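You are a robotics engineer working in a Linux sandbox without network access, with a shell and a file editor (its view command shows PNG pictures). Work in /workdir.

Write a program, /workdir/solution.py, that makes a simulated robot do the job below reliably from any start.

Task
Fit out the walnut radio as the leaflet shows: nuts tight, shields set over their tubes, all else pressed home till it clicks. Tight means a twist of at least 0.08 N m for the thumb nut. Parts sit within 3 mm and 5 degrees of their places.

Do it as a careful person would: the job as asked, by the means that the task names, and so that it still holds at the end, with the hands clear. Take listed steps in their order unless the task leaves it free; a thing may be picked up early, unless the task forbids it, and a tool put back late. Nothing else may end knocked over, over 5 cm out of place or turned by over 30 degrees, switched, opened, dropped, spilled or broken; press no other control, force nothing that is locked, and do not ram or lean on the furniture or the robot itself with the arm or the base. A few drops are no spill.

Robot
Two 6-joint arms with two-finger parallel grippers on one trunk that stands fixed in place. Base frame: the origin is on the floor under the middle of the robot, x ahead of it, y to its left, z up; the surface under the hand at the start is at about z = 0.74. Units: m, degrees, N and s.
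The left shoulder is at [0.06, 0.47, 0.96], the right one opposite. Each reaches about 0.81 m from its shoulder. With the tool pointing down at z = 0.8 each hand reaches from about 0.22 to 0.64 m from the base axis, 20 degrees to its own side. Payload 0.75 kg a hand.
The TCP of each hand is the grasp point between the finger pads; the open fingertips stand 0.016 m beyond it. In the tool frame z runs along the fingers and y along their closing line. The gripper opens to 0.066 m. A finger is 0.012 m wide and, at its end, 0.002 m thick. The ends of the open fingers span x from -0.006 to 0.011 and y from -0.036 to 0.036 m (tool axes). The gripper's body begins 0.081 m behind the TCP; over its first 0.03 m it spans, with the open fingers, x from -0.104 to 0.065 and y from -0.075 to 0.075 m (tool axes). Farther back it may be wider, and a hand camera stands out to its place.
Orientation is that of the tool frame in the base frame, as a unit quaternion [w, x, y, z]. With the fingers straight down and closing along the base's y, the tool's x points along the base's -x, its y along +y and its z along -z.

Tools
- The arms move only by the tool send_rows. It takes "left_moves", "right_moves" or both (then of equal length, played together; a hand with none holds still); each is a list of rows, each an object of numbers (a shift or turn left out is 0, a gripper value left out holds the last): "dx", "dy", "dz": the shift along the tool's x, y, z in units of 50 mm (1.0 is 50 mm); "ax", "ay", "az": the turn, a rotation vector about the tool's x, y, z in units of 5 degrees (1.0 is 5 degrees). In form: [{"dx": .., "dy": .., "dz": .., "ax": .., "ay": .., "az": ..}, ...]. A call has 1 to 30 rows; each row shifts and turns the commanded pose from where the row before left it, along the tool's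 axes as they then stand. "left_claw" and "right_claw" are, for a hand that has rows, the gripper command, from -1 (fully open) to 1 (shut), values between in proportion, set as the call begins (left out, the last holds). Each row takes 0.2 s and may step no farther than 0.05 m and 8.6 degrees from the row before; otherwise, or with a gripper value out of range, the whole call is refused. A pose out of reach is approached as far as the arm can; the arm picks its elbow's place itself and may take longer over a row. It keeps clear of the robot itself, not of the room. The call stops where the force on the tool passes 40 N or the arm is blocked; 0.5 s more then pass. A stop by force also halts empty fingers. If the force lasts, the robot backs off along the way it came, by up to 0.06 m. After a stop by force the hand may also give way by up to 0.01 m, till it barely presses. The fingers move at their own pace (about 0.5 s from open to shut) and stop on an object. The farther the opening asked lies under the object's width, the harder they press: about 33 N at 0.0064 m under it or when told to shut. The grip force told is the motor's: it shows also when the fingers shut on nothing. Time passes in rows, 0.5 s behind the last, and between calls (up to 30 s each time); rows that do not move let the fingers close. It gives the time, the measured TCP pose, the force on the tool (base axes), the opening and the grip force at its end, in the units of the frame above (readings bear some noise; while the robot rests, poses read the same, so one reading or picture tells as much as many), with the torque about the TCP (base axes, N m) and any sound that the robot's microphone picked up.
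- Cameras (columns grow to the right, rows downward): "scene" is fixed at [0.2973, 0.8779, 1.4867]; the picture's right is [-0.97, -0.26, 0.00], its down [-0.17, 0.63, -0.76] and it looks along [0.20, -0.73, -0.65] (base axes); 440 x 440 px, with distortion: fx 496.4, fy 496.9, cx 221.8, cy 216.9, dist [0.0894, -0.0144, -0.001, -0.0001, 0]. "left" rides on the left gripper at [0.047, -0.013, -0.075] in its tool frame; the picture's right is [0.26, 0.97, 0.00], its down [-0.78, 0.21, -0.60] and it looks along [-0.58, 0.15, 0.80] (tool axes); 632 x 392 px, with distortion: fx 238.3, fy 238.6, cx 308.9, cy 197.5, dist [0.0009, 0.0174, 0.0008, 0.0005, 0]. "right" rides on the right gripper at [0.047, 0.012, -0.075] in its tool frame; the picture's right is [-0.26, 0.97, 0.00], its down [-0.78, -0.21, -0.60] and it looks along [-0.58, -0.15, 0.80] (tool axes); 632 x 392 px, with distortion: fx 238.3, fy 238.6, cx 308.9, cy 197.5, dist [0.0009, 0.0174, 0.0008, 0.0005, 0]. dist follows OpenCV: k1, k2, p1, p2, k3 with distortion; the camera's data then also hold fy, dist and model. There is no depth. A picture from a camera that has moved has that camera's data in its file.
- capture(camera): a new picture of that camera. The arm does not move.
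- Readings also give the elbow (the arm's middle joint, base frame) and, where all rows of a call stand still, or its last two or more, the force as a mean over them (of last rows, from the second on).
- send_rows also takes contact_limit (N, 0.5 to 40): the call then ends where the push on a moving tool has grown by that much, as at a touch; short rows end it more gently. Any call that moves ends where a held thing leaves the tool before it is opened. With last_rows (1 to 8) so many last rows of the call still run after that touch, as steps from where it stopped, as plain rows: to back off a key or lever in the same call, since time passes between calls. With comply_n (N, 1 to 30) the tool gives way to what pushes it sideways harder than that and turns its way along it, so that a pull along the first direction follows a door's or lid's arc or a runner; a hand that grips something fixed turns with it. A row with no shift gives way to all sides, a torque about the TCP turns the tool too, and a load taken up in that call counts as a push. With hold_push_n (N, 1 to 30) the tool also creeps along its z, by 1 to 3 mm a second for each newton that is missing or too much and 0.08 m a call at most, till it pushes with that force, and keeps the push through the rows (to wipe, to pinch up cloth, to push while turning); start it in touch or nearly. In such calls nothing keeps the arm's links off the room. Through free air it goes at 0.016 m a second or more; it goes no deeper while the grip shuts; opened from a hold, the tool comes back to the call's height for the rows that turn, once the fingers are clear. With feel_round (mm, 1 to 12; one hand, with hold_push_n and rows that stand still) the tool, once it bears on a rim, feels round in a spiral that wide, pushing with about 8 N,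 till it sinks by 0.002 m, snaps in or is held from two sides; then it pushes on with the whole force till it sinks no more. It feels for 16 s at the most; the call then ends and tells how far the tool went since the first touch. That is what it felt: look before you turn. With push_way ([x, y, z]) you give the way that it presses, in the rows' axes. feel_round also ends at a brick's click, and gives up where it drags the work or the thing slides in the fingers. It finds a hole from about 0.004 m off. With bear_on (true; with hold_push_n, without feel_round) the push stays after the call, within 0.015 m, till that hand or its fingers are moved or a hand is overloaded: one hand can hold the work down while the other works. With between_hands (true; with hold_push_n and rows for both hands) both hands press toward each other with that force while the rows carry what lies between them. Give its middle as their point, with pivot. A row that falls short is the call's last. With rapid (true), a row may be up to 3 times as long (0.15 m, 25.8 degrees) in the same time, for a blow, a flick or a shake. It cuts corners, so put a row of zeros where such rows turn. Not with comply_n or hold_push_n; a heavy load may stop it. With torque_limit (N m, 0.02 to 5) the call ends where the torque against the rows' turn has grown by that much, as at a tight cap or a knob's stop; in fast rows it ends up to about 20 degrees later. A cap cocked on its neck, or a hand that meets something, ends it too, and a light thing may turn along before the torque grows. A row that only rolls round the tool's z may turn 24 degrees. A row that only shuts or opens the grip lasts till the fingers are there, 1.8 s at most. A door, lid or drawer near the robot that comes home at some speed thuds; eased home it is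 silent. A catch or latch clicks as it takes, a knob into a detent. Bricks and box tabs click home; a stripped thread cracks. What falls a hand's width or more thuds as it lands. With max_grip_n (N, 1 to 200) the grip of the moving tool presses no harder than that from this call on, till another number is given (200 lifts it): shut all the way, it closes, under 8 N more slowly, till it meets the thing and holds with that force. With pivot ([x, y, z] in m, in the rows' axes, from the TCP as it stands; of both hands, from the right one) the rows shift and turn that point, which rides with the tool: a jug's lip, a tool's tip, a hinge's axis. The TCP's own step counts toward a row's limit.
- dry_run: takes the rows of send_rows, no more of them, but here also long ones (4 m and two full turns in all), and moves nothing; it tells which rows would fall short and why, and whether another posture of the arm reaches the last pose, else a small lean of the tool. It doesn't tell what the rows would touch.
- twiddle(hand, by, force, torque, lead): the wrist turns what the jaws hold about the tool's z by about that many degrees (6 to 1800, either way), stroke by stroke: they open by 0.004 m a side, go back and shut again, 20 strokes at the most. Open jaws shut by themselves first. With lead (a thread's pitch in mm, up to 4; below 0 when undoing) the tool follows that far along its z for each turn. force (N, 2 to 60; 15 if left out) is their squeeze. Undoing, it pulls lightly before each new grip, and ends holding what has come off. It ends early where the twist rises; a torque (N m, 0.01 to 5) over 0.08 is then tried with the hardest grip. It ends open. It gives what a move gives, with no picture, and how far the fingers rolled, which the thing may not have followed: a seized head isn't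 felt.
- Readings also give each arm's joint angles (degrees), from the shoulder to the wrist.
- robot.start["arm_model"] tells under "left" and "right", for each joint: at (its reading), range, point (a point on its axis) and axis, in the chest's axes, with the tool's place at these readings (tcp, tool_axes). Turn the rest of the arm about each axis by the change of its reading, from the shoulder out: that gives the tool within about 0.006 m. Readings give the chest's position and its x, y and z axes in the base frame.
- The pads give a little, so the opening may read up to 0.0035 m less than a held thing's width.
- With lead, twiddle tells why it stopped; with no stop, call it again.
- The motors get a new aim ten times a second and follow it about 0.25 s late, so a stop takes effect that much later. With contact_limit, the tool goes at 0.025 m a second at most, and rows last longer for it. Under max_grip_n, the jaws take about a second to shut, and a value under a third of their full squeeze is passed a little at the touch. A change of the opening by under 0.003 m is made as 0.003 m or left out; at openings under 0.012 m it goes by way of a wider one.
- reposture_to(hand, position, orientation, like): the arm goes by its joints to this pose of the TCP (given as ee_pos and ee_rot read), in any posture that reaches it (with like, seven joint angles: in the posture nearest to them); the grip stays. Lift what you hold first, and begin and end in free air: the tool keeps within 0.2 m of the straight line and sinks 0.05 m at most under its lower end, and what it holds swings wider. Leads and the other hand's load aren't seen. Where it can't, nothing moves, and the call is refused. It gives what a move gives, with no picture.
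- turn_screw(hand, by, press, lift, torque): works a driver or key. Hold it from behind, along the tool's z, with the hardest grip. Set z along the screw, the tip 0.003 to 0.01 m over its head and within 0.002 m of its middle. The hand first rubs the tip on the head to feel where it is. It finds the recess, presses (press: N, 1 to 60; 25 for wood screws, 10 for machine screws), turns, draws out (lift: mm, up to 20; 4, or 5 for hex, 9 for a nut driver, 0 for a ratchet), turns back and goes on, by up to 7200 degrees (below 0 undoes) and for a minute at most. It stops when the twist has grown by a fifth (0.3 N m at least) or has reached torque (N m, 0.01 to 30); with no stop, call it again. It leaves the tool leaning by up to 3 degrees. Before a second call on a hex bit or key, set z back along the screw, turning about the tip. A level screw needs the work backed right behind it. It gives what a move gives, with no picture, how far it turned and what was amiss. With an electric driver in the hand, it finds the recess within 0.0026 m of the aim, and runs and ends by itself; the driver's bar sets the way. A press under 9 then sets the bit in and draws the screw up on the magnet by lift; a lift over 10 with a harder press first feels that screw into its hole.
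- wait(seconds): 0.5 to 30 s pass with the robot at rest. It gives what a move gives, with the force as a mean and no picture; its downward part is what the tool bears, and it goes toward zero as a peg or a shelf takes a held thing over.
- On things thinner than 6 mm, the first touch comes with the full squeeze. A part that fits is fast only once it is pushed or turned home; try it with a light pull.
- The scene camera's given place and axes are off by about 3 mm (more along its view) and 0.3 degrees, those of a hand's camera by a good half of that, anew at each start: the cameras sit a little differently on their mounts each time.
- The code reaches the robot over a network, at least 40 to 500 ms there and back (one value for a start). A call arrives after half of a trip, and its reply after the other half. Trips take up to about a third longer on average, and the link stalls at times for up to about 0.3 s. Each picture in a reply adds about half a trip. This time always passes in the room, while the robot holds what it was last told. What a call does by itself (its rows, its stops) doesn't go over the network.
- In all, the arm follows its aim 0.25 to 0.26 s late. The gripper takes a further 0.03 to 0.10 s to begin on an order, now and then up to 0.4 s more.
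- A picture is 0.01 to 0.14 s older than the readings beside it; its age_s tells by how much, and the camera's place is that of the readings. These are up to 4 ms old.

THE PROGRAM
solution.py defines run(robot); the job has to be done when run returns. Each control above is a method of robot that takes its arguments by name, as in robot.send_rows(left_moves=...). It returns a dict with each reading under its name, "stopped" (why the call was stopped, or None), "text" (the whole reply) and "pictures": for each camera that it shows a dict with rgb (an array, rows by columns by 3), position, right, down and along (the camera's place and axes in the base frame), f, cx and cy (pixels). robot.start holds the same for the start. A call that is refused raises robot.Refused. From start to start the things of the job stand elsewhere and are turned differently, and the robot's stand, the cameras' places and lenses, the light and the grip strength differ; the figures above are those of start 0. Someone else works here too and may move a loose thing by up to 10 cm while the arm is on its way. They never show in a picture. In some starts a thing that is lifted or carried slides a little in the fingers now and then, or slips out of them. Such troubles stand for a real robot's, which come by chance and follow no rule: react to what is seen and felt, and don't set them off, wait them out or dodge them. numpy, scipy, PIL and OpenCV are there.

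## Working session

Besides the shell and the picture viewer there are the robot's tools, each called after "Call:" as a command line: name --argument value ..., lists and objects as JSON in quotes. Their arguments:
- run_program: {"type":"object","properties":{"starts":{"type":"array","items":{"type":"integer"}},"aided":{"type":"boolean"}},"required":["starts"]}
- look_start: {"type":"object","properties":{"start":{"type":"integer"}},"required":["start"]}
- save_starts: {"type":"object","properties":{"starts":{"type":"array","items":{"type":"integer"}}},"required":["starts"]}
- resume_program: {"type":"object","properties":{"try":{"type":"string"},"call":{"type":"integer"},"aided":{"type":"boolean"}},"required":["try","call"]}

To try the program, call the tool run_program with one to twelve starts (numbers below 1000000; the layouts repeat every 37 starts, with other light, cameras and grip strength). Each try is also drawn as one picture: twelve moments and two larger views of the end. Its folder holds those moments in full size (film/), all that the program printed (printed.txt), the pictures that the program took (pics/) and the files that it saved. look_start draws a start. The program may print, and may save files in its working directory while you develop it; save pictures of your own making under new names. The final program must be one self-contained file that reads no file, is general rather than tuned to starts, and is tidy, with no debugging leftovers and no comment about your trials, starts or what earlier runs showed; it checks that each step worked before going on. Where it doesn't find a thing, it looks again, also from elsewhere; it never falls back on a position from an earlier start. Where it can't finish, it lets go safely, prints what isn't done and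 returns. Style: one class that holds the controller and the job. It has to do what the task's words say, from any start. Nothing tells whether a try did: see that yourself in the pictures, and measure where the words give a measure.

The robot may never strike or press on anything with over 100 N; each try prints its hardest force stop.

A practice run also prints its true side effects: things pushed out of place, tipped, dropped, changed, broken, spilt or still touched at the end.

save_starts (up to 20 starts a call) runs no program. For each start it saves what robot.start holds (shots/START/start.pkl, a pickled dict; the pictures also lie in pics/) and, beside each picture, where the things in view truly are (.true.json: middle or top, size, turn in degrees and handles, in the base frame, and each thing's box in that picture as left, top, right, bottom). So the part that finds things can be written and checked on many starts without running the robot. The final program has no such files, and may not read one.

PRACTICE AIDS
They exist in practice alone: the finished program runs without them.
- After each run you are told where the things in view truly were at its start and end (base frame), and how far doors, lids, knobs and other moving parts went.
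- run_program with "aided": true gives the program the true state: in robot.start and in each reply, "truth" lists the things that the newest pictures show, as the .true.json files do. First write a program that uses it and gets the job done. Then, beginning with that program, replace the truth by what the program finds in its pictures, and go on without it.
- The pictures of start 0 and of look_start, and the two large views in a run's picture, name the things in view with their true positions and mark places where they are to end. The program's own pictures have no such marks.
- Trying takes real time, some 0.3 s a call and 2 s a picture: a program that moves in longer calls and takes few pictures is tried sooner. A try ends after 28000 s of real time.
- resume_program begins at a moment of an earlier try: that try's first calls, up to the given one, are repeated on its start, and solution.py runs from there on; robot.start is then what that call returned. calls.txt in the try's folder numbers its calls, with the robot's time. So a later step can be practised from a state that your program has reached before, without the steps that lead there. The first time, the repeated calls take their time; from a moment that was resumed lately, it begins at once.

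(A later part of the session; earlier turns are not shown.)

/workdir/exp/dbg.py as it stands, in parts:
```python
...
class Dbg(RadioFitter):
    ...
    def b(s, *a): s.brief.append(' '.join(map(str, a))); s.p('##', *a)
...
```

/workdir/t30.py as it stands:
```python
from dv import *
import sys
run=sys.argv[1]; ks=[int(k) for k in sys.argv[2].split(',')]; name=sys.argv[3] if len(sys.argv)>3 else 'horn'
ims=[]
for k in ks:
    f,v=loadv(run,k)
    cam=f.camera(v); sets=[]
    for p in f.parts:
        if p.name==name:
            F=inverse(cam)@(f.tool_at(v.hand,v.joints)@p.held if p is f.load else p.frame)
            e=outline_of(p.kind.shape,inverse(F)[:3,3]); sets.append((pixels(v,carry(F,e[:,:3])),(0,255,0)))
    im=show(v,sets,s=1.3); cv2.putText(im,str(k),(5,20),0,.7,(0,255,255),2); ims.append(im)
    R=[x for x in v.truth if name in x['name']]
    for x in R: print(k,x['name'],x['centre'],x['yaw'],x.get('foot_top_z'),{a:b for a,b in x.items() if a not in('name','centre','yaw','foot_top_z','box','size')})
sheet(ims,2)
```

Call:
run_program --starts '[2,6,8,10,11,13]' --aided true

```text
start 2: the program ran to its end; ended at 335 s after 130 calls; force stops 0; side effects: none; picture: runs/043_start2/film.png
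truly, at the start (base frame, m): walnut radio middle [0.484, 0.036, 0.78], turned -93.0 degrees; tube shield middle [0.614, 0.275, 0.79], turned -104.0 degrees; tube shield middle [0.648, 0.365, 0.79], turned -70.0 degrees; thumb nut middle [0.596, -0.306, 0.747], turned -92.0 degrees; thumb nut middle [0.485, -0.332, 0.747], turned -95.0 degrees; radio tube middle [0.386, 0.358, 0.791], turned -103.0 degrees; radio tube middle [0.455, 0.342, 0.791], turned -103.0 degrees; radio tube middle [0.37, 0.29, 0.791], turned -103.0 degrees; radio tube middle [0.439, 0.274, 0.791], turned -103.0 degrees; red coil middle [0.563, 0.485, 0.771], turned -73.0 degrees; green coil middle [0.452, 0.478, 0.771], turned -58.0 degrees; yellow coil middle [0.545, 0.371, 0.771], turned -121.0 degrees; tuning dial middle [0.378, -0.195, 0.752], turned -76.0 degrees; tuning dial middle [0.385, -0.299, 0.752], turned -87.0 degrees; small knob middle [0.645, -0.081, 0.752], turned -84.0 degrees; small knob middle [0.467, -0.253, 0.752], turned -59.0 degrees
truly, at the end (base frame, m): walnut radio middle [0.484, 0.036, 0.78], turned -93.0 degrees; tube shield middle [0.613, 0.275, 0.79], turned -104.0 degrees; tube shield middle [0.66, 0.258, 0.764], turned -21.0 degrees; thumb nut middle [0.596, -0.306, 0.747], turned -92.0 degrees; thumb nut middle [0.485, -0.332, 0.747], turned -95.0 degrees; radio tube middle [0.402, 0.34, 0.801], turned -104.0 degrees; radio tube middle [0.455, 0.342, 0.791], turned -103.0 degrees; radio tube middle [0.37, 0.29, 0.791], turned -103.0 degrees; radio tube middle [0.439, 0.274, 0.791], turned -103.0 degrees; red coil middle [0.563, 0.485, 0.771], turned -73.0 degrees; green coil middle [0.452, 0.478, 0.771], turned -58.0 degrees; yellow coil middle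 [0.511, 0.31, 0.757], turned 171.0 degrees; tuning dial middle [0.378, -0.195, 0.752], turned -76.0 degrees; tuning dial middle [0.385, -0.299, 0.752], turned -87.0 degrees; small knob middle [0.645, -0.081, 0.752], turned -84.0 degrees; small knob middle [0.467, -0.253, 0.752], turned -59.0 degrees
survey v14-25 17 58s;slid v28 tube 1,-4,-2;>> 85 thud;>> 99 thud;survey v35-46 17 181s;missing [];RIGHT shield inf;after shield fallen;RIGHT yellow coil inf;after yellow coil fallen;RIGHT shield inf;after shield fallen;RIGHT yellow coil inf;after yellow coil fallen

start 6: the program ran to its end; ended at 404 s after 153 calls; force stops 0; side effects: none; picture: runs/043_start6/film.png
truly, at the start (base frame, m): walnut radio middle [0.512, 0.057, 0.78], turned -90.0 degrees; tube shield middle [0.592, 0.262, 0.79], turned -89.0 degrees; tube shield middle [0.636, 0.368, 0.79], turned -129.0 degrees; thumb nut middle [0.592, -0.241, 0.747], turned -100.0 degrees; thumb nut middle [0.503, -0.374, 0.747], turned -92.0 degrees; radio tube middle [0.409, 0.337, 0.791], turned -73.0 degrees; radio tube middle [0.476, 0.358, 0.791], turned -73.0 degrees; radio tube middle [0.43, 0.271, 0.791], turned -73.0 degrees; radio tube middle [0.497, 0.291, 0.791], turned -73.0 degrees; red coil middle [0.703, 0.445, 0.771], turned -56.0 degrees; green coil middle [0.436, 0.446, 0.771], turned -86.0 degrees; yellow coil middle [0.526, 0.478, 0.771], turned -119.0 degrees; tuning dial middle [0.362, -0.179, 0.752], turned -58.0 degrees; tuning dial middle [0.37, -0.299, 0.752], turned -122.0 degrees; small knob middle [0.431, -0.192, 0.752], turned -92.0 degrees; small knob middle [0.502, -0.249, 0.752], turned -109.0 degrees
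truly, at the end (base frame, m): walnut radio middle [0.512, 0.057, 0.78], turned -90.0 degrees; tube shield middle [0.592, 0.262, 0.79], turned -89.0 degrees; tube shield middle [0.327, -0.11, 0.79], turned -59.0 degrees; thumb nut middle [0.592, -0.241, 0.747], turned -100.0 degrees; thumb nut middle [0.503, -0.374, 0.747], turned -92.0 degrees; radio tube middle [0.409, 0.337, 0.791], turned -73.0 degrees; radio tube middle [0.476, 0.358, 0.791], turned -73.0 degrees; radio tube middle [0.426, 0.294, 0.801], turned -70.0 degrees; red coil middle [0.679, 0.399, 0.757], turned -27.0 degrees; green coil middle [0.436, 0.446, 0.771], turned -86.0 degrees; yellow coil middle [0.526, 0.478, 0.771], turned -119.0 degrees; tuning dial middle [0.362, -0.179, 0.752], turned -58.0 degrees; tuning dial middle [0.37, -0.299, 0.752], turned -122.0 degrees; small knob middle [0.431, -0.192, 0.752], turned -92.0 degrees; small knob middle [0.502, -0.249, 0.752], turned -109.0 degrees; horn driver middle [0.655, -0.198, 0.763], turned -102.0 degrees
survey v13-24 17 60s;slid v27 tube 1,-3,-1;>> 68 thud;>> 82 thud;survey v34-45 17 246s;missing [];RIGHT red coil 44.4;ERR red coil RuntimeError('it is out of reach');RIGHT shield 16.2;set down shield;after shield up;RIGHT red coil inf;after red coil fallen

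start 8: the program ran to its end; ended at 570 s after 220 calls; force stops 0; side effects: none; picture: runs/043_start8/film.png
truly, at the start (base frame, m): walnut radio middle [0.483, 0.037, 0.78], turned -94.0 degrees; tube shield middle [0.611, 0.271, 0.79], turned -95.0 degrees; tube shield middle [0.617, 0.362, 0.79], turned -92.0 degrees; thumb nut middle [0.579, -0.297, 0.747], turned -92.0 degrees; thumb nut middle [0.469, -0.346, 0.747], turned -103.0 degrees; radio tube middle [0.429, 0.325, 0.791], turned -91.0 degrees; radio tube middle [0.499, 0.323, 0.791], turned -91.0 degrees; radio tube middle [0.427, 0.255, 0.791], turned -91.0 degrees; radio tube middle [0.497, 0.253, 0.791], turned -91.0 degrees; red coil middle [0.628, 0.434, 0.771], turned -124.0 degrees; green coil middle [0.406, 0.389, 0.771], turned -77.0 degrees; yellow coil middle [0.472, 0.436, 0.771], turned -93.0 degrees; tuning dial middle [0.464, -0.183, 0.752], turned -110.0 degrees; tuning dial middle [0.376, -0.281, 0.752], turned -122.0 degrees; small knob middle [0.55, -0.173, 0.752], turned -101.0 degrees; small knob middle [0.532, -0.228, 0.752], turned -94.0 degrees
truly, at the end (base frame, m): walnut radio middle [0.483, 0.037, 0.78], turned -94.0 degrees; tube shield middle [0.683, 0.244, 0.764], turned 3.0 degrees; tube shield middle [0.615, 0.322, 0.79], turned -98.0 degrees; thumb nut middle [0.579, -0.297, 0.747], turned -92.0 degrees; thumb nut middle [0.469, -0.346, 0.747], turned -103.0 degrees; radio tube middle [0.43, 0.326, 0.791], turned -91.0 degrees; radio tube middle [0.5, 0.324, 0.791], turned -91.0 degrees; radio tube middle [0.33, 0.187, 0.757], turned -170.0 degrees; radio tube middle [0.499, 0.254, 0.791], turned -91.0 degrees; red coil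 middle [0.329, -0.151, 0.771], turned 133.0 degrees; green coil middle [0.406, 0.389, 0.771], turned -77.0 degrees; yellow coil middle [0.472, 0.436, 0.771], turned -93.0 degrees; tuning dial middle [0.464, -0.183, 0.752], turned -110.0 degrees; tuning dial middle [0.376, -0.281, 0.752], turned -122.0 degrees; small knob middle [0.55, -0.173, 0.752], turned -101.0 degrees; small knob middle [0.532, -0.228, 0.752], turned -94.0 degrees
survey v14-25 17 56s;>> 70 thud;>> 84 thud;>> 99 thud;survey v35-58 17 690s;missing [];RIGHT red coil 20.8;RIGHT red coil 6.0;set down red coil;after red coil up;RIGHT shield inf;after shield fallen;RIGHT tube 5.7;slid v70 tube -5,6,-3;set down tube;slid v71 tube 3,2,25;after tube up;RIGHT shield inf;after shield fallen

start 10: the program ran to its end; ended at 518 s after 173 calls; force stops 0; side effects: none; picture: runs/043_start10/film.png
truly, at the start (base frame, m): walnut radio middle [0.547, 0.054, 0.78], turned -85.0 degrees; tube shield middle [0.554, 0.328, 0.79], turned -78.0 degrees; tube shield middle [0.639, 0.321, 0.79], turned -102.0 degrees; thumb nut middle [0.57, -0.273, 0.747], turned -82.0 degrees; thumb nut middle [0.578, -0.35, 0.747], turned -115.0 degrees; radio tube middle [0.396, 0.363, 0.791], turned -99.0 degrees; radio tube middle [0.465, 0.352, 0.791], turned -99.0 degrees; radio tube middle [0.384, 0.294, 0.791], turned -99.0 degrees; radio tube middle [0.453, 0.282, 0.791], turned -99.0 degrees; red coil middle [0.711, 0.323, 0.771], turned -122.0 degrees; green coil middle [0.391, 0.441, 0.771], turned -54.0 degrees; yellow coil middle [0.464, 0.453, 0.771], turned -92.0 degrees; tuning dial middle [0.373, -0.107, 0.752], turned -103.0 degrees; tuning dial middle [0.407, -0.304, 0.752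], turned -65.0 degrees; small knob middle [0.443, -0.173, 0.752], turned -87.0 degrees; small knob middle [0.498, -0.178, 0.752], turned -72.0 degrees
truly, at the end (base frame, m): walnut radio middle [0.547, 0.054, 0.78], turned -85.0 degrees; tube shield middle [0.555, 0.327, 0.79], turned -78.0 degrees; tube shield middle [0.669, 0.22, 0.764], turned 22.0 degrees; thumb nut middle [0.57, -0.273, 0.747], turned -82.0 degrees; thumb nut middle [0.578, -0.35, 0.747], turned -115.0 degrees; radio tube middle [0.396, 0.363, 0.791], turned -99.0 degrees; radio tube middle [0.514, 0.347, 0.763], turned -55.0 degrees; radio tube middle [0.428, 0.312, 0.773], turned -80.0 degrees; radio tube middle [0.454, 0.282, 0.791], turned -99.0 degrees; red coil middle [0.711, 0.323, 0.771], turned -122.0 degrees; green coil middle [0.388, 0.433, 0.771], turned -58.0 degrees; yellow coil middle [0.464, 0.453, 0.771], turned -92.0 degrees; tuning dial middle [0.373, -0.107, 0.752], turned -103.0 degrees; tuning dial middle [0.407, -0.304, 0.752], turned -65.0 degrees; small knob middle [0.443, -0.173, 0.752], turned -87.0 degrees; small knob middle [0.498, -0.178, 0.752], turned -72.0 degrees
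survey v12-23 17 57s;>> 81 thud;>> 96 thud;survey v33-66 16 1305s;missing ['shield'];RIGHT tube inf;after tube fallen;RIGHT tube inf;after tube fallen;RIGHT tube inf;after tube fallen;RIGHT tube inf;after tube fallen

start 11: the program ran to its end; ended at 512 s after 201 calls; force stops 0; side effects: none; picture: runs/043_start11/film.png
truly, at the start (base frame, m): walnut radio middle [0.531, 0.036, 0.78], turned -92.0 degrees; tube shield middle [0.617, 0.288, 0.79], turned -73.0 degrees; tube shield middle [0.646, 0.389, 0.79], turned -109.0 degrees; thumb nut middle [0.569, -0.301, 0.747], turned -85.0 degrees; thumb nut middle [0.562, -0.372, 0.747], turned -70.0 degrees; radio tube middle [0.367, 0.343, 0.791], turned -65.0 degrees; radio tube middle [0.43, 0.373, 0.791], turned -65.0 degrees; radio tube middle [0.397, 0.28, 0.791], turned -65.0 degrees; radio tube middle [0.46, 0.31, 0.791], turned -65.0 degrees; red coil middle [0.726, 0.359, 0.771], turned -59.0 degrees; green coil middle [0.552, 0.356, 0.771], turned -112.0 degrees; yellow coil middle [0.535, 0.49, 0.771], turned -88.0 degrees; tuning dial middle [0.318, -0.119, 0.752], turned -52.0 degrees; tuning dial middle [0.459, -0.32, 0.752], turned -99.0 degrees; small knob middle [0.554, -0.181, 0.752], turned -92.0 degrees; small knob middle [0.466, -0.227, 0.752], turned -85.0 degrees
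truly, at the end (base frame, m): walnut radio middle [0.531, 0.036, 0.78], turned -92.0 degrees; tube shield middle [0.617, 0.288, 0.79], turned -73.0 degrees; tube shield middle [0.64, 0.4, 0.79], turned -120.0 degrees; thumb nut middle [0.562, -0.372, 0.747], turned -70.0 degrees; radio tube middle [0.367, 0.343, 0.791], turned -65.0 degrees; radio tube middle [0.427, 0.34, 0.772], turned -5.0 degrees; radio tube middle [0.397, 0.28, 0.791], turned -65.0 degrees; radio tube middle [0.378, -0.109, 0.785], turned -78.0 degrees; red coil middle [0.726, 0.359, 0.771], turned -59.0 degrees; green coil middle [0.552, 0.356, 0.771], turned -112.0 degrees; yellow coil middle [0.324, 0.269, 0.771], turned 46.0 degrees; tuning dial middle [0.318, -0.119, 0.752], turned -52.0 degrees; tuning dial middle [0.459, -0.32, 0.752], turned -99.0 degrees; small knob middle [0.554, -0.181, 0.752], turned -92.0 degrees; small knob middle [0.466, -0.227, 0.752], turned -85.0 degrees; horn driver middle [0.59, -0.237, 0.763], turned -86.0 degrees
survey v13-24 17 57s;>> 69 thud;survey v34-45 17 137s;missing [];RIGHT tube 11.2;RIGHT tube 5.2;set down tube;after tube up;RIGHT tube inf;after tube fallen;RIGHT yellow coil 20.1;RIGHT yellow coil 4.8;slid v60 yellow coil -2,5,-2;set down yellow coil;slid v61 yellow coil -0,6,21;after yellow coil up;RIGHT tube inf;after tube fallen

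start 13: the program ran to its end; ended at 408 s after 161 calls; force stops 0; side effects: none; picture: runs/043_start13/film.png
truly, at the start (base frame, m): walnut radio middle [0.537, 0.044, 0.78], turned -88.0 degrees; tube shield middle [0.656, 0.263, 0.79], turned -119.0 degrees; tube shield middle [0.722, 0.349, 0.79], turned -106.0 degrees; thumb nut middle [0.526, -0.27, 0.747], turned -90.0 degrees; thumb nut middle [0.42, -0.335, 0.747], turned -77.0 degrees; radio tube middle [0.425, 0.327, 0.791], turned -84.0 degrees; radio tube middle [0.494, 0.333, 0.791], turned -84.0 degrees; radio tube middle [0.432, 0.257, 0.791], turned -84.0 degrees; radio tube middle [0.501, 0.264, 0.791], turned -84.0 degrees; red coil middle [0.601, 0.452, 0.771], turned -86.0 degrees; green coil middle [0.362, 0.422, 0.771], turned -57.0 degrees; yellow coil middle [0.469, 0.459, 0.771], turned -91.0 degrees; tuning dial middle [0.336, -0.085, 0.752], turned -89.0 degrees; tuning dial middle [0.476, -0.203, 0.752], turned -99.0 degrees; small knob middle [0.572, -0.174, 0.752], turned -88.0 degrees; small knob middle [0.541, -0.226, 0.752], turned -98.0 degrees
truly, at the end (base frame, m): walnut radio middle [0.537, 0.044, 0.78], turned -88.0 degrees; tube shield middle [0.656, 0.263, 0.79], turned -119.0 degrees; tube shield middle [0.709, 0.344, 0.79], turned -117.0 degrees; thumb nut middle [0.42, -0.335, 0.747], turned -77.0 degrees; radio tube middle [0.425, 0.327, 0.791], turned -84.0 degrees; radio tube middle [0.494, 0.333, 0.791], turned -84.0 degrees; radio tube middle [0.469, 0.282, 0.773], turned -60.0 degrees; radio tube middle [0.501, 0.264, 0.791], turned -84.0 degrees; red coil middle [0.323, 0.13, 0.771], turned 70.0 degrees; green coil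 middle [0.362, 0.422, 0.771], turned -57.0 degrees; yellow coil middle [0.469, 0.459, 0.771], turned -91.0 degrees; tuning dial middle [0.336, -0.085, 0.752], turned -89.0 degrees; tuning dial middle [0.476, -0.203, 0.752], turned -99.0 degrees; horn middle [0.639, -0.317, 0.84], turned -7.0 degrees; tube block middle [0.463, 0.295, 0.748], turned -84.0 degrees
survey v12-23 17 59s;>> 67 thud;>> 82 thud;>> 96 thud;survey v33-44 17 141s;missing [];RIGHT red coil 20.2;RIGHT red coil 5.1;set down red coil;after red coil up;RIGHT tube inf;after tube fallen;RIGHT tube inf;after tube fallen
```

```bash
cd /workdir && grep -A16 "RIGHT tube 5.7" runs/043_start8/log.txt | grep -v " dq " | cut -c1-220;  grep -A14 "RIGHT yellow coil 4.8" runs/043_start11/log.txt | grep -v " dq " | cut -c1-220; grep -A6 "RIGHT red coil 44" runs/043_start6/log.txt | cut -c1-200; python3 t30.py 043_start8 69,70,71,72 tube | grep -v "0.791\]"; cp v/a.png v/b.png; python3 t30.py 043_start11 60,61 "yellow coil"; python3 -c "
import cv2,numpy as np
cv2.imwrite('v/a.png',cv2.resize(np.vstack([cv2.imread('v/b.png'),cv2.imread('v/a.png')]),None,fx=.85,fy=.85))"
```

```text
 192 ## RIGHT tube 5.7
 192 TAKE tube left [426.3 253.4 756.4] cost 5.7 tilt 55 swing 58 rise 0
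 193  anchor [-0.4  0.   0.3] [  4   7 -21  14  20   0]
 195  v68 tube  w1.13 sc0.70 sh0.72 d[-2.1 12.6 20. ] lean[-48.1 -26.9]
 197  v69 tube  w1.05 sc0.64 sh0.75 d[-1.7 -1.   0.1] lean[-48.  -27.3]
 206  settled in 8 [-2.8 -2.3  0. ] [-2.7 -2.5 -0.2] [-2.6 -2.4 -0.2] [-2.6 -2.4 -0.1] [-2.5 -2.4 -0.1] [-2.5 -2.4 -0.1] [-2.5 -2.2 -0.1] [-2.5 -2.3 -0.1]
 209  v70 tube HELD w0.66 sc0.38 sh0.50 d[ 2.5  0.4 -0.2] lean[-48.3 -27.1] | w0.97 sc0.60 sh0.66 d[6.1 4.  3.3] lean[-46.7 -27.9]
 209 ## slid v70 tube -5,6,-3
 209 ## set down tube
 177 ## RIGHT yellow coil 4.8
 177 TAKE yellow coil left [325.6 200.1 755. ] cost 4.8 tilt 55 swing 140 rise 0
 178  anchor [ 1.6 -0.9  1.4] [ 1 12  0 -5  2 -3]
 180  v58 yellow coil  w1.34 sc0.81 sh0.90 d[-1.9  1.3  0.5] lean[  0.4 -57.3]
 182  v59 yellow coil  w1.28 sc0.78 sh0.87 d[-0.  0.  0.] lean[  0.5 -57.3]
 187  settled in 4 [ 0.6  0.2 -1.6] [ 0.1  1.  -2.2] [-0.2  0.9 -1.8] [ 0.2  0.3 -1.2]
 190  v60 yellow coil HELD w0.57 sc0.38 sh0.38 d[-0.1  1.  -0.1] lean[  0.5 -57.3] | w0.76 sc0.52 sh0.42 d[0.8 5.  0.6] lean[ -0.8 -57.3]
 190 ## slid v60 yellow coil -2,5,-2
 190 ## set down yellow coil
 193  v61 yellow coil HELD w0.77 sc0.51 sh0.42 d[-0.  -0.   0.2] lean[-0.1  0.5] | w0.96 sc0.70 sh0.48 d[-6.7 19.3 -2.3] lean[  6.4 -18.6]
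 193 ## slid v61 yellow coil -0,6,21
 122 ## RIGHT red coil 44.4
 122 TAKE red coil left [699.5 429.8 755.6] cost 44.4 tilt 30 swing 67 rise 0
 124  anchor [-0.   0.1 -0. ] [-5 22 -7  0 -3 -1]
 127  v46 red coil  w1.09 sc0.67 sh0.81 d[-3.8 -5.  -0.4] lean[-25.2 -51.4]
 129 ## ERR red coil RuntimeError('it is out of reach')
 130  anchor [-0.3  0.1 -0.5] [ 1 22 20  6 -9 -7]
 130 ## RIGHT shield 16.2
69 tube shield [0.683, 0.244, 0.764] 3.0 [0.739, 0.789] {'tilt': 90}
69 tube shield [0.615, 0.322, 0.79] -98.0 [0.74, 0.84] {'tilt': 0}
69 radio tube [0.385, 0.246, 0.765] -69.0 [0.728, 0.802] {'tilt': 106}
70 tube shield [0.683, 0.244, 0.764] 3.0 [0.739, 0.789] {'tilt': 90}
70 tube shield [0.615, 0.322, 0.79] -98.0 [0.74, 0.84] {'tilt': 0}
70 radio tube [0.397, 0.259, 0.803] -67.0 [0.765, 0.841] {'tilt': 109}
71 tube shield [0.683, 0.244, 0.764] 3.0 [0.739, 0.789] {'tilt': 90}
71 tube shield [0.615, 0.322, 0.79] -98.0 [0.74, 0.84] {'tilt': 0}
71 radio tube [0.337, 0.176, 0.817] -155.0 [0.77, 0.864] {'tilt': 5}
72 tube shield [0.683, 0.244, 0.764] 3.0 [0.739, 0.789] {'tilt': 90}
72 tube shield [0.615, 0.322, 0.79] -98.0 [0.74, 0.84] {'tilt': 0}
72 radio tube [0.33, 0.187, 0.757] -170.0 [0.731, 0.783] {'tilt': 86}
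60 yellow coil [0.327, 0.169, 0.779] -162.0 [0.742, 0.816] {'tilt': 55}
61 yellow coil [0.325, 0.263, 0.814] 43.0 [0.774, 0.853] {'tilt': 36}
```

View /workdir/v/a.png

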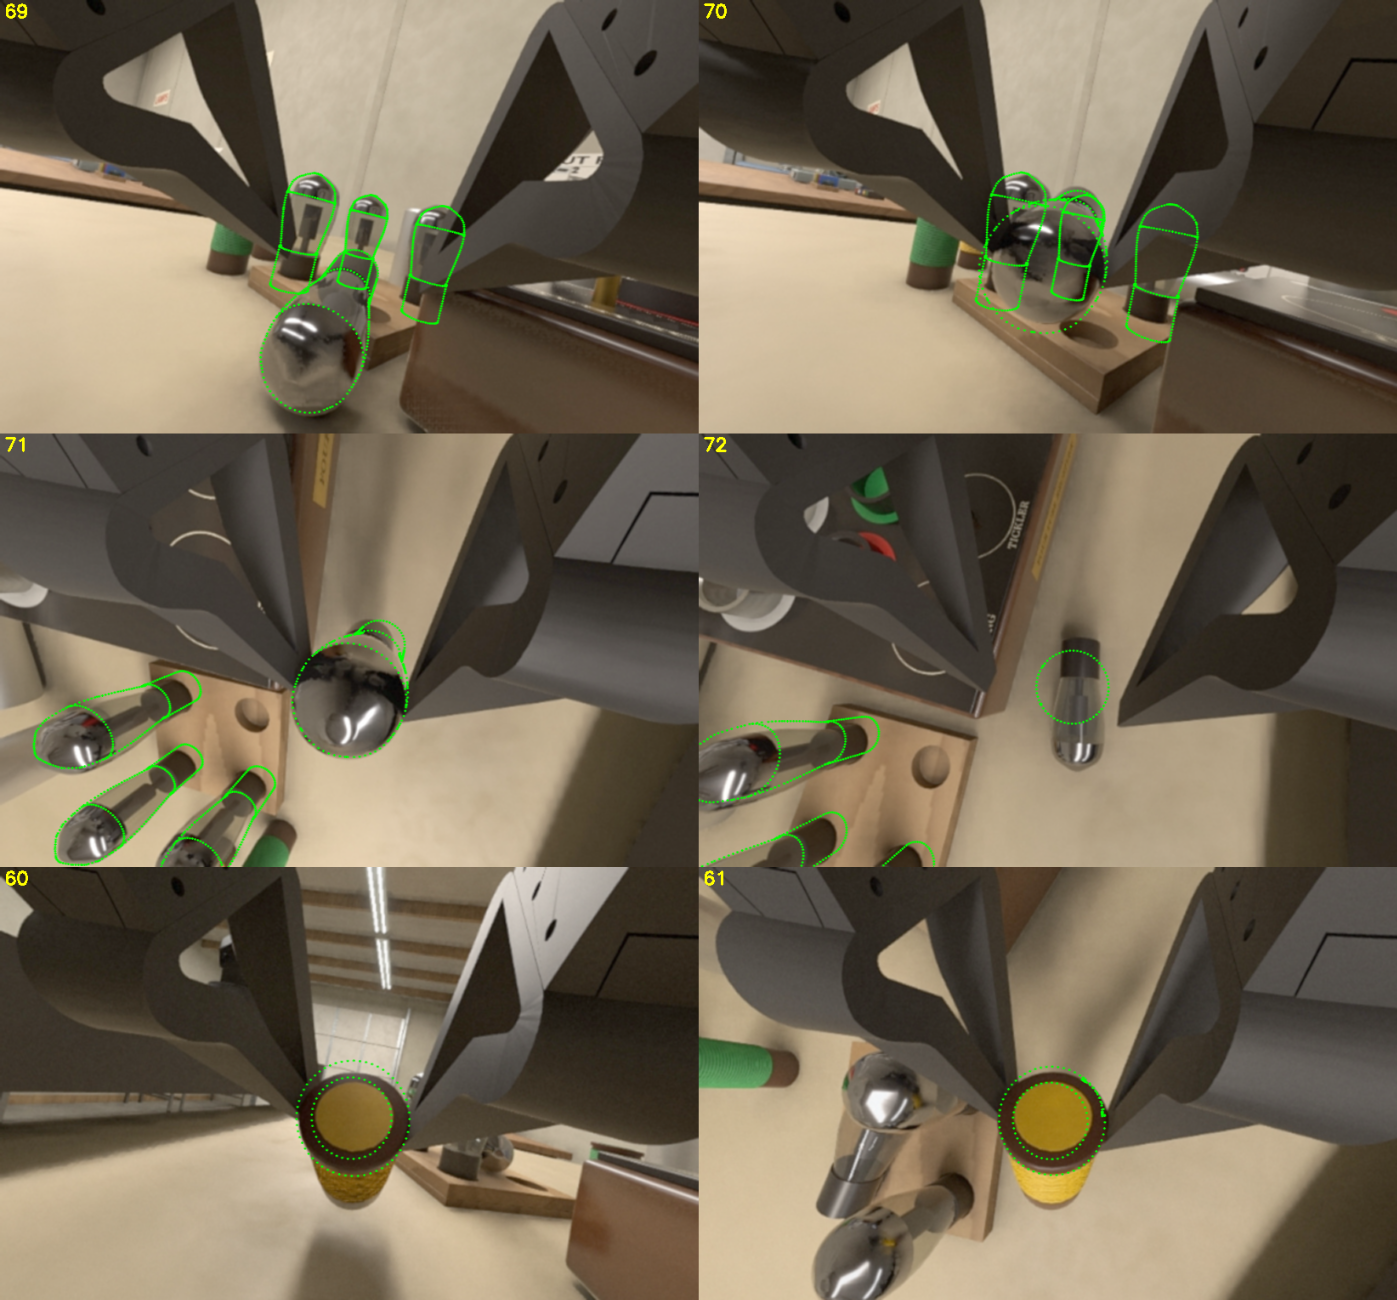

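```bash
cd /workdir && wc -l src/*.py && cat mk.sh && cat src/a_head.py src/b_geo.py
```

```text
   84 src/a_head.py
   94 src/b_geo.py
  208 src/c_vis.py
   89 src/c_wshape.py
   89 src/c_xkinds.py
  310 src/d_cls.py
  136 src/e_find.py
  202 src/f_plan.py
  451 src/g_job.py
    4 src/z_run.py
 1667 total
#!/bin/bash
# mk.sh exp [run ckname]
cd /workdir; cat src/[a-y]_*.py > core.py
if [ -n "$1" ]; then cat core.py exp/ck.py exp/${DBG:-dbg}.py exp/$1.py > solution.py
python3 - "$2" "$3" <<'P'
import sys,pickle,zlib,base64,glob
ck=''
if sys.argv[1]:
    run='runs/'+sys.argv[1]
    n,d=pickle.load(open(f'{run}/ck_{sys.argv[2]}.pkl','rb')); st=pickle.load(open('shots/0/start.pkl','rb')); st.pop('pictures')
    ck=base64.b64encode(zlib.compress(pickle.dumps((n,d,st)))).decode(); print(run,'call',n)
open('solution.py','a').write('\nCK = %r\n'%ck)
P
fi
"""Fits out the walnut radio in the order of its leaflet.

Each arm is calibrated against the radio's panel with its own camera. Every part is found
on the table, measured again in the fingers, steered over its place and pressed or screwed
home, and is looked at once more before the next one is fetched.
"""
from functools import lru_cache
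from itertools import product
from types import SimpleNamespace as Record

import cv2
import numpy as np
from scipy.spatial.transform import Rotation

HANDS = ("left", "right")
MM, DEG = 1e-3, np.pi / 180
UP = np.array([0.0, 0.0, 1.0])
TABLE, PANEL = 0.740, 0.800
STAND_FRONT, STAND_TOP = 0.18, 0.83

# The arm: link lengths, the limits that plans keep to, and its soft joints. A joint's command
# leads its reading by its sag, give or take its play; the sag grows with the wrist's reach.
UPPER_ARM, FOREARM, HAND = np.hypot(0.3, 0.06), 0.3, 0.2
ELBOW_OFFSET = np.arctan2(0.06, 0.3)
JOINT_LOW = np.array([-120, -60, 22, -130, 11, -165]) * DEG
JOINT_HIGH = np.array([120, 69, 155, 130, 118, 165]) * DEG
SAG = np.array([0, -0.1, -0.4, 0, -0.1, 0]) * DEG
SAG_PER_REACH = np.array([0, -2.2, 0, 0, 0, 0]) * DEG
PLAY = np.array([0.17, 0.6, 0.25, 0.15, 0.15, 0.1]) * DEG
SAG_RANGE = 1.6 * DEG
SAG_LEARNING = np.array([0.5, 0.5, 0.4, 0.15, 0.25, 0.15])
STIFFNESS = np.array([100, 275, 245, 100, 115, 100])
CAMERA_MOUNT = {"left": ((47.3, -12.7, -75.5), (-31.19, -23.92, 72.4)),
                "right": ((47.1, 12.7, -75.6), (-25.64, -33.38, 100.8))}
# Spread of one arm's errors: six joint offsets, the base's shift, the camera's shift and turn.
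ARM_SPREAD = np.r_[np.array([0.5, 0.7, 0.8, 2.5, 2.0, 4.0]) * DEG, [3 * MM] * 3,
                   np.array([1.1, 1.1, 2.0]) * MM, [0.2 * DEG] * 3]
VIEW_SPREAD = np.r_[[0.3 * MM] * 3, [0.07 * DEG] * 3]

# Two convex pieces of a finger in the tool frame (mm), y counted outward from its pad.
FINGER = (np.array([[6.5, 0, 16], [-2, 0, 16], [8, 1.5, 16], [-11, 0, -41], [-12.5, 0, -44], [20, 23, -37],
                    [0, 11, -40]]) * MM,
          np.array([[25, 5.5, -49], [28, 28, -49], [11.5, 3.5, -25], [18, 25.5, -34.5], [-28, 6, -44],
                    [-20, 26, -60], [-16.5, 7.5, -76.5], [17.5, 27, -71.5]]) * MM)
# Its edges as the camera sees them: from, to, outward side, number of points.
FINGER_EDGES = (((-2, 0.1, 14.6), (-9.1, 1.9, -6.6), (-1, -1, 0), 14), ((8.8, 2.4, 14.4), (14.4, 13.5, -12), (1, 1, 1), 14),
                ((1.2, 0, 16.2), (4.8, 0, 16.2), (0, -1, 1), 4))
# The rest of the hand as boxes (mm): palm, wrist, camera and the block opposite the camera.
HAND_BOXES = (((-32, -55, -150), (32, 55, -100)), ((-35, -35, -235), (35, 35, -150)),
              ((30, -28, -100), (65, 28, -66)), ((-106, -27, -135), (-32, 27, -81)))
FULL_OPENING = 0.066
PAD = np.array([2.5, 0, 10]) * MM

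# The panel (mm): x runs from its front to its back, y to the left, z up from its face.
PANEL_FRONT, PANEL_BACK, PANEL_SIDE = -104.5, 106.2, 159.6
CABINET = np.array([109, 164]) * MM
STUDS = ((-2, -88), (-2, -138))
TUBE_SOCKETS = ((68, 122), (68, 60), (68, -2), (68, -64))
COIL_CUPS = {"red": (2, 92), "green": (2, 30), "yellow": (2, -32)}
DIAL_SHAFTS = ((-64, 115), (-64, 40))
KNOB_SHAFTS = ((-64, -45), (-64, -110))
DRIVER_CUP = (68, -125)
SHAFT_GRIP = 9 * MM
# The leaflet's corners, from the middle of its lower edge; it leans back on its easel.
LEAFLET = np.array([[0, 210, 0], [0, -210, 0], [144, -210, 260], [144, 210, 260]]) * MM
# A nut's turns from the top of its thread, its twist when tight (N m) and a grip (N) that slips before it strips.
NUT_TURNS, NUT_TWIST, NUT_GRIP = 6, 0.11, 26
TILTS = np.arange(0, 69, 4) * DEG
FALLEN_SPREAD = np.array([2 * MM, 3 * MM, 3 * MM, 4 * DEG, 4 * DEG, 1e-4])
ATTEMPTS = 7
# Where a part is aimed at each try (mm): along the hand's heading, which its camera judges worst, and across.
RETRY_OFFSETS = ((0, 0), (0, 0), (-1.2, 0), (1.2, 0), (0, 1), (0, -1), (-2.2, 0.5), (2.2, -0.5), (-1.2, -1.2), (1.2, 1.2))
# Poses to look from, as for the left hand: place, tilt, swing and roll. Those for the radio count from its panel's middle.
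RADIO_SPOTS = ((-0.12, 0.14, 0.22), (-0.18, 0.05, 0.24), (-0.07, 0.25, 0.22))
PANEL_SPOTS = (((-0.02, 0.03, 0.16), 25, 0), ((-0.04, 0, 0.15), 20, 45), ((0, 0.1, 0.15), 10, -25),
               ((-0.08, 0.06, 0.11), 20, 10), ((-0.05, 0.05, 0.18), 25, 10, 30))
TABLE_SPOTS = (((0.40, 0.54, 0.98), -10, -30), ((0.36, 0.42, 0.98), -10, 0), ((0.40, 0.30, 1.04), -10, 0),
               ((0.52, 0.30, 1.04), 0, -30), ((0.44, 0.24, 1.04), -10, 0), ((0.36, 0.18, 1.04), -10, 60))
SURVEY_SHIFTS = ((0, 0, 0), (-0.07, -0.05, 0), (0.07, 0.04, -0.01))
# Colour weights whose sum falls from the inside of an edge to its outside.
GREY, WOOD = np.ones(3) / 3, np.array([-1, 0, 0.5])
TINTS = {"red": np.array([1, -0.5, -0.2]), "green": np.array([-0.5, 1, 0]), "yellow": np.array([0.6, 0.6, -0.6])}
STEP, RIDGE, CONTRAST = range(3)


# ---------------------------------------------------------------- poses and the arm

def turn(vector):
    return cv2.Rodrigues(np.asarray(vector, float))[0]


def turn_of(rotation):
    return Rotation.from_matrix(rotation).as_rotvec()


def pose(position=(0, 0, 0), rotation=np.eye(3)):
    frame = np.eye(4)
    frame[:3, :3], frame[:3, 3] = rotation, position
    return frame


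def inverse(frame):
    return pose(-frame[:3, 3] @ frame[:3, :3], frame[:3, :3].T)


def carry(frame, points):
    return np.asarray(points) @ frame[:3, :3].T + frame[:3, 3]


def nudged(frame, twist):
    """The frame after a shift and a turn given in its own axes."""
    return frame @ pose(twist[:3], turn(twist[3:]))


def twist_between(a, b):
    step = inverse(a) @ b
    return np.r_[step[:3, 3], turn_of(step[:3, :3])]


def shifted(frame, shift):
    return pose(frame[:3, 3] + shift, frame[:3, :3])


def unit(vectors):
    return vectors / (np.linalg.norm(vectors, axis=-1, keepdims=True) + 1e-12)


def about_z(angle):
    c, s = np.cos(angle), np.sin(angle)
    return np.array([[c, -s, 0], [s, c, 0], [0, 0, 1.0]])


def about_y(angle):
    c, s = np.cos(angle), np.sin(angle)
    return np.array([[c, 0, s], [0, 1.0, 0], [-s, 0, c]])


def yaw_of(frame):
    return np.arctan2(frame[1, 0], frame[0, 0])


def attitude(yaw, tilt):
    """Tool axes with a level closing line, the fingers leaning from straight down toward yaw."""
    return about_z(yaw) @ about_y(np.pi - tilt)


def grid(*ranges):
    """All points of a grid; each range is half its extent and its pitch, or 0."""
    axes = [np.arange(-round(r[0] / r[1]), round(r[0] / r[1]) + 1) * r[1] if r else [0.0] for r in ranges]
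    return np.stack(np.meshgrid(*axes, indexing="ij"), -1).reshape(-1, len(ranges))


TABLE_TILES = grid((0.294, 0.042), (0.588, 0.042), 0) + (0.54, 0.04, TABLE)
TILE_SHIFTS = grid((0.021, 0.003), (0.021, 0.003), 0)


def forward(shoulder, q):
    """The tool's pose at these joint angles, with each joint's origin and axis."""
    waist = about_z(q[0])
    elbow = shoulder + waist @ about_y(q[1] + ELBOW_OFFSET)[:, 2] * UPPER_ARM
    forearm = waist @ about_y(q[1] + q[2]) @ about_z(q[3])
    wrist = elbow + forearm[:, 2] * FOREARM
    tool = forearm @ about_y(q[4]) @ about_z(q[5])
    origins = np.array([shoulder, shoulder, elbow, wrist, wrist, wrist])
    axes = np.array([UP, waist[:, 1], waist[:, 1], forearm[:, 2], forearm[:, 1], tool[:, 2]])
    return pose(wrist + tool[:, 2] * HAND, tool), origins, axes


def joints_for(shoulder, tool):
    wrist = tool[:3, 3] - HAND * tool[:3, 2] - shoulder
    bend = np.arccos(np.clip((wrist @ wrist - UPPER_ARM ** 2 - FOREARM ** 2) / (2 * UPPER_ARM * FOREARM), -1, 1))
    waist = np.arctan2(wrist[1], wrist[0])
    lean = (np.arctan2(np.hypot(wrist[0], wrist[1]), wrist[2])
            - np.arctan2(FOREARM * np.sin(bend), UPPER_ARM + FOREARM * np.cos(bend)))
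    rest = (about_z(waist) @ about_y(lean + bend)).T @ tool[:3, :3]
    return np.array([waist, lean - ELBOW_OFFSET, bend + ELBOW_OFFSET, np.arctan2(rest[1, 2], rest[0, 2]),
                     np.arccos(np.clip(rest[2, 2], -1, 1)), np.arctan2(rest[2, 1], -rest[2, 0])])
```

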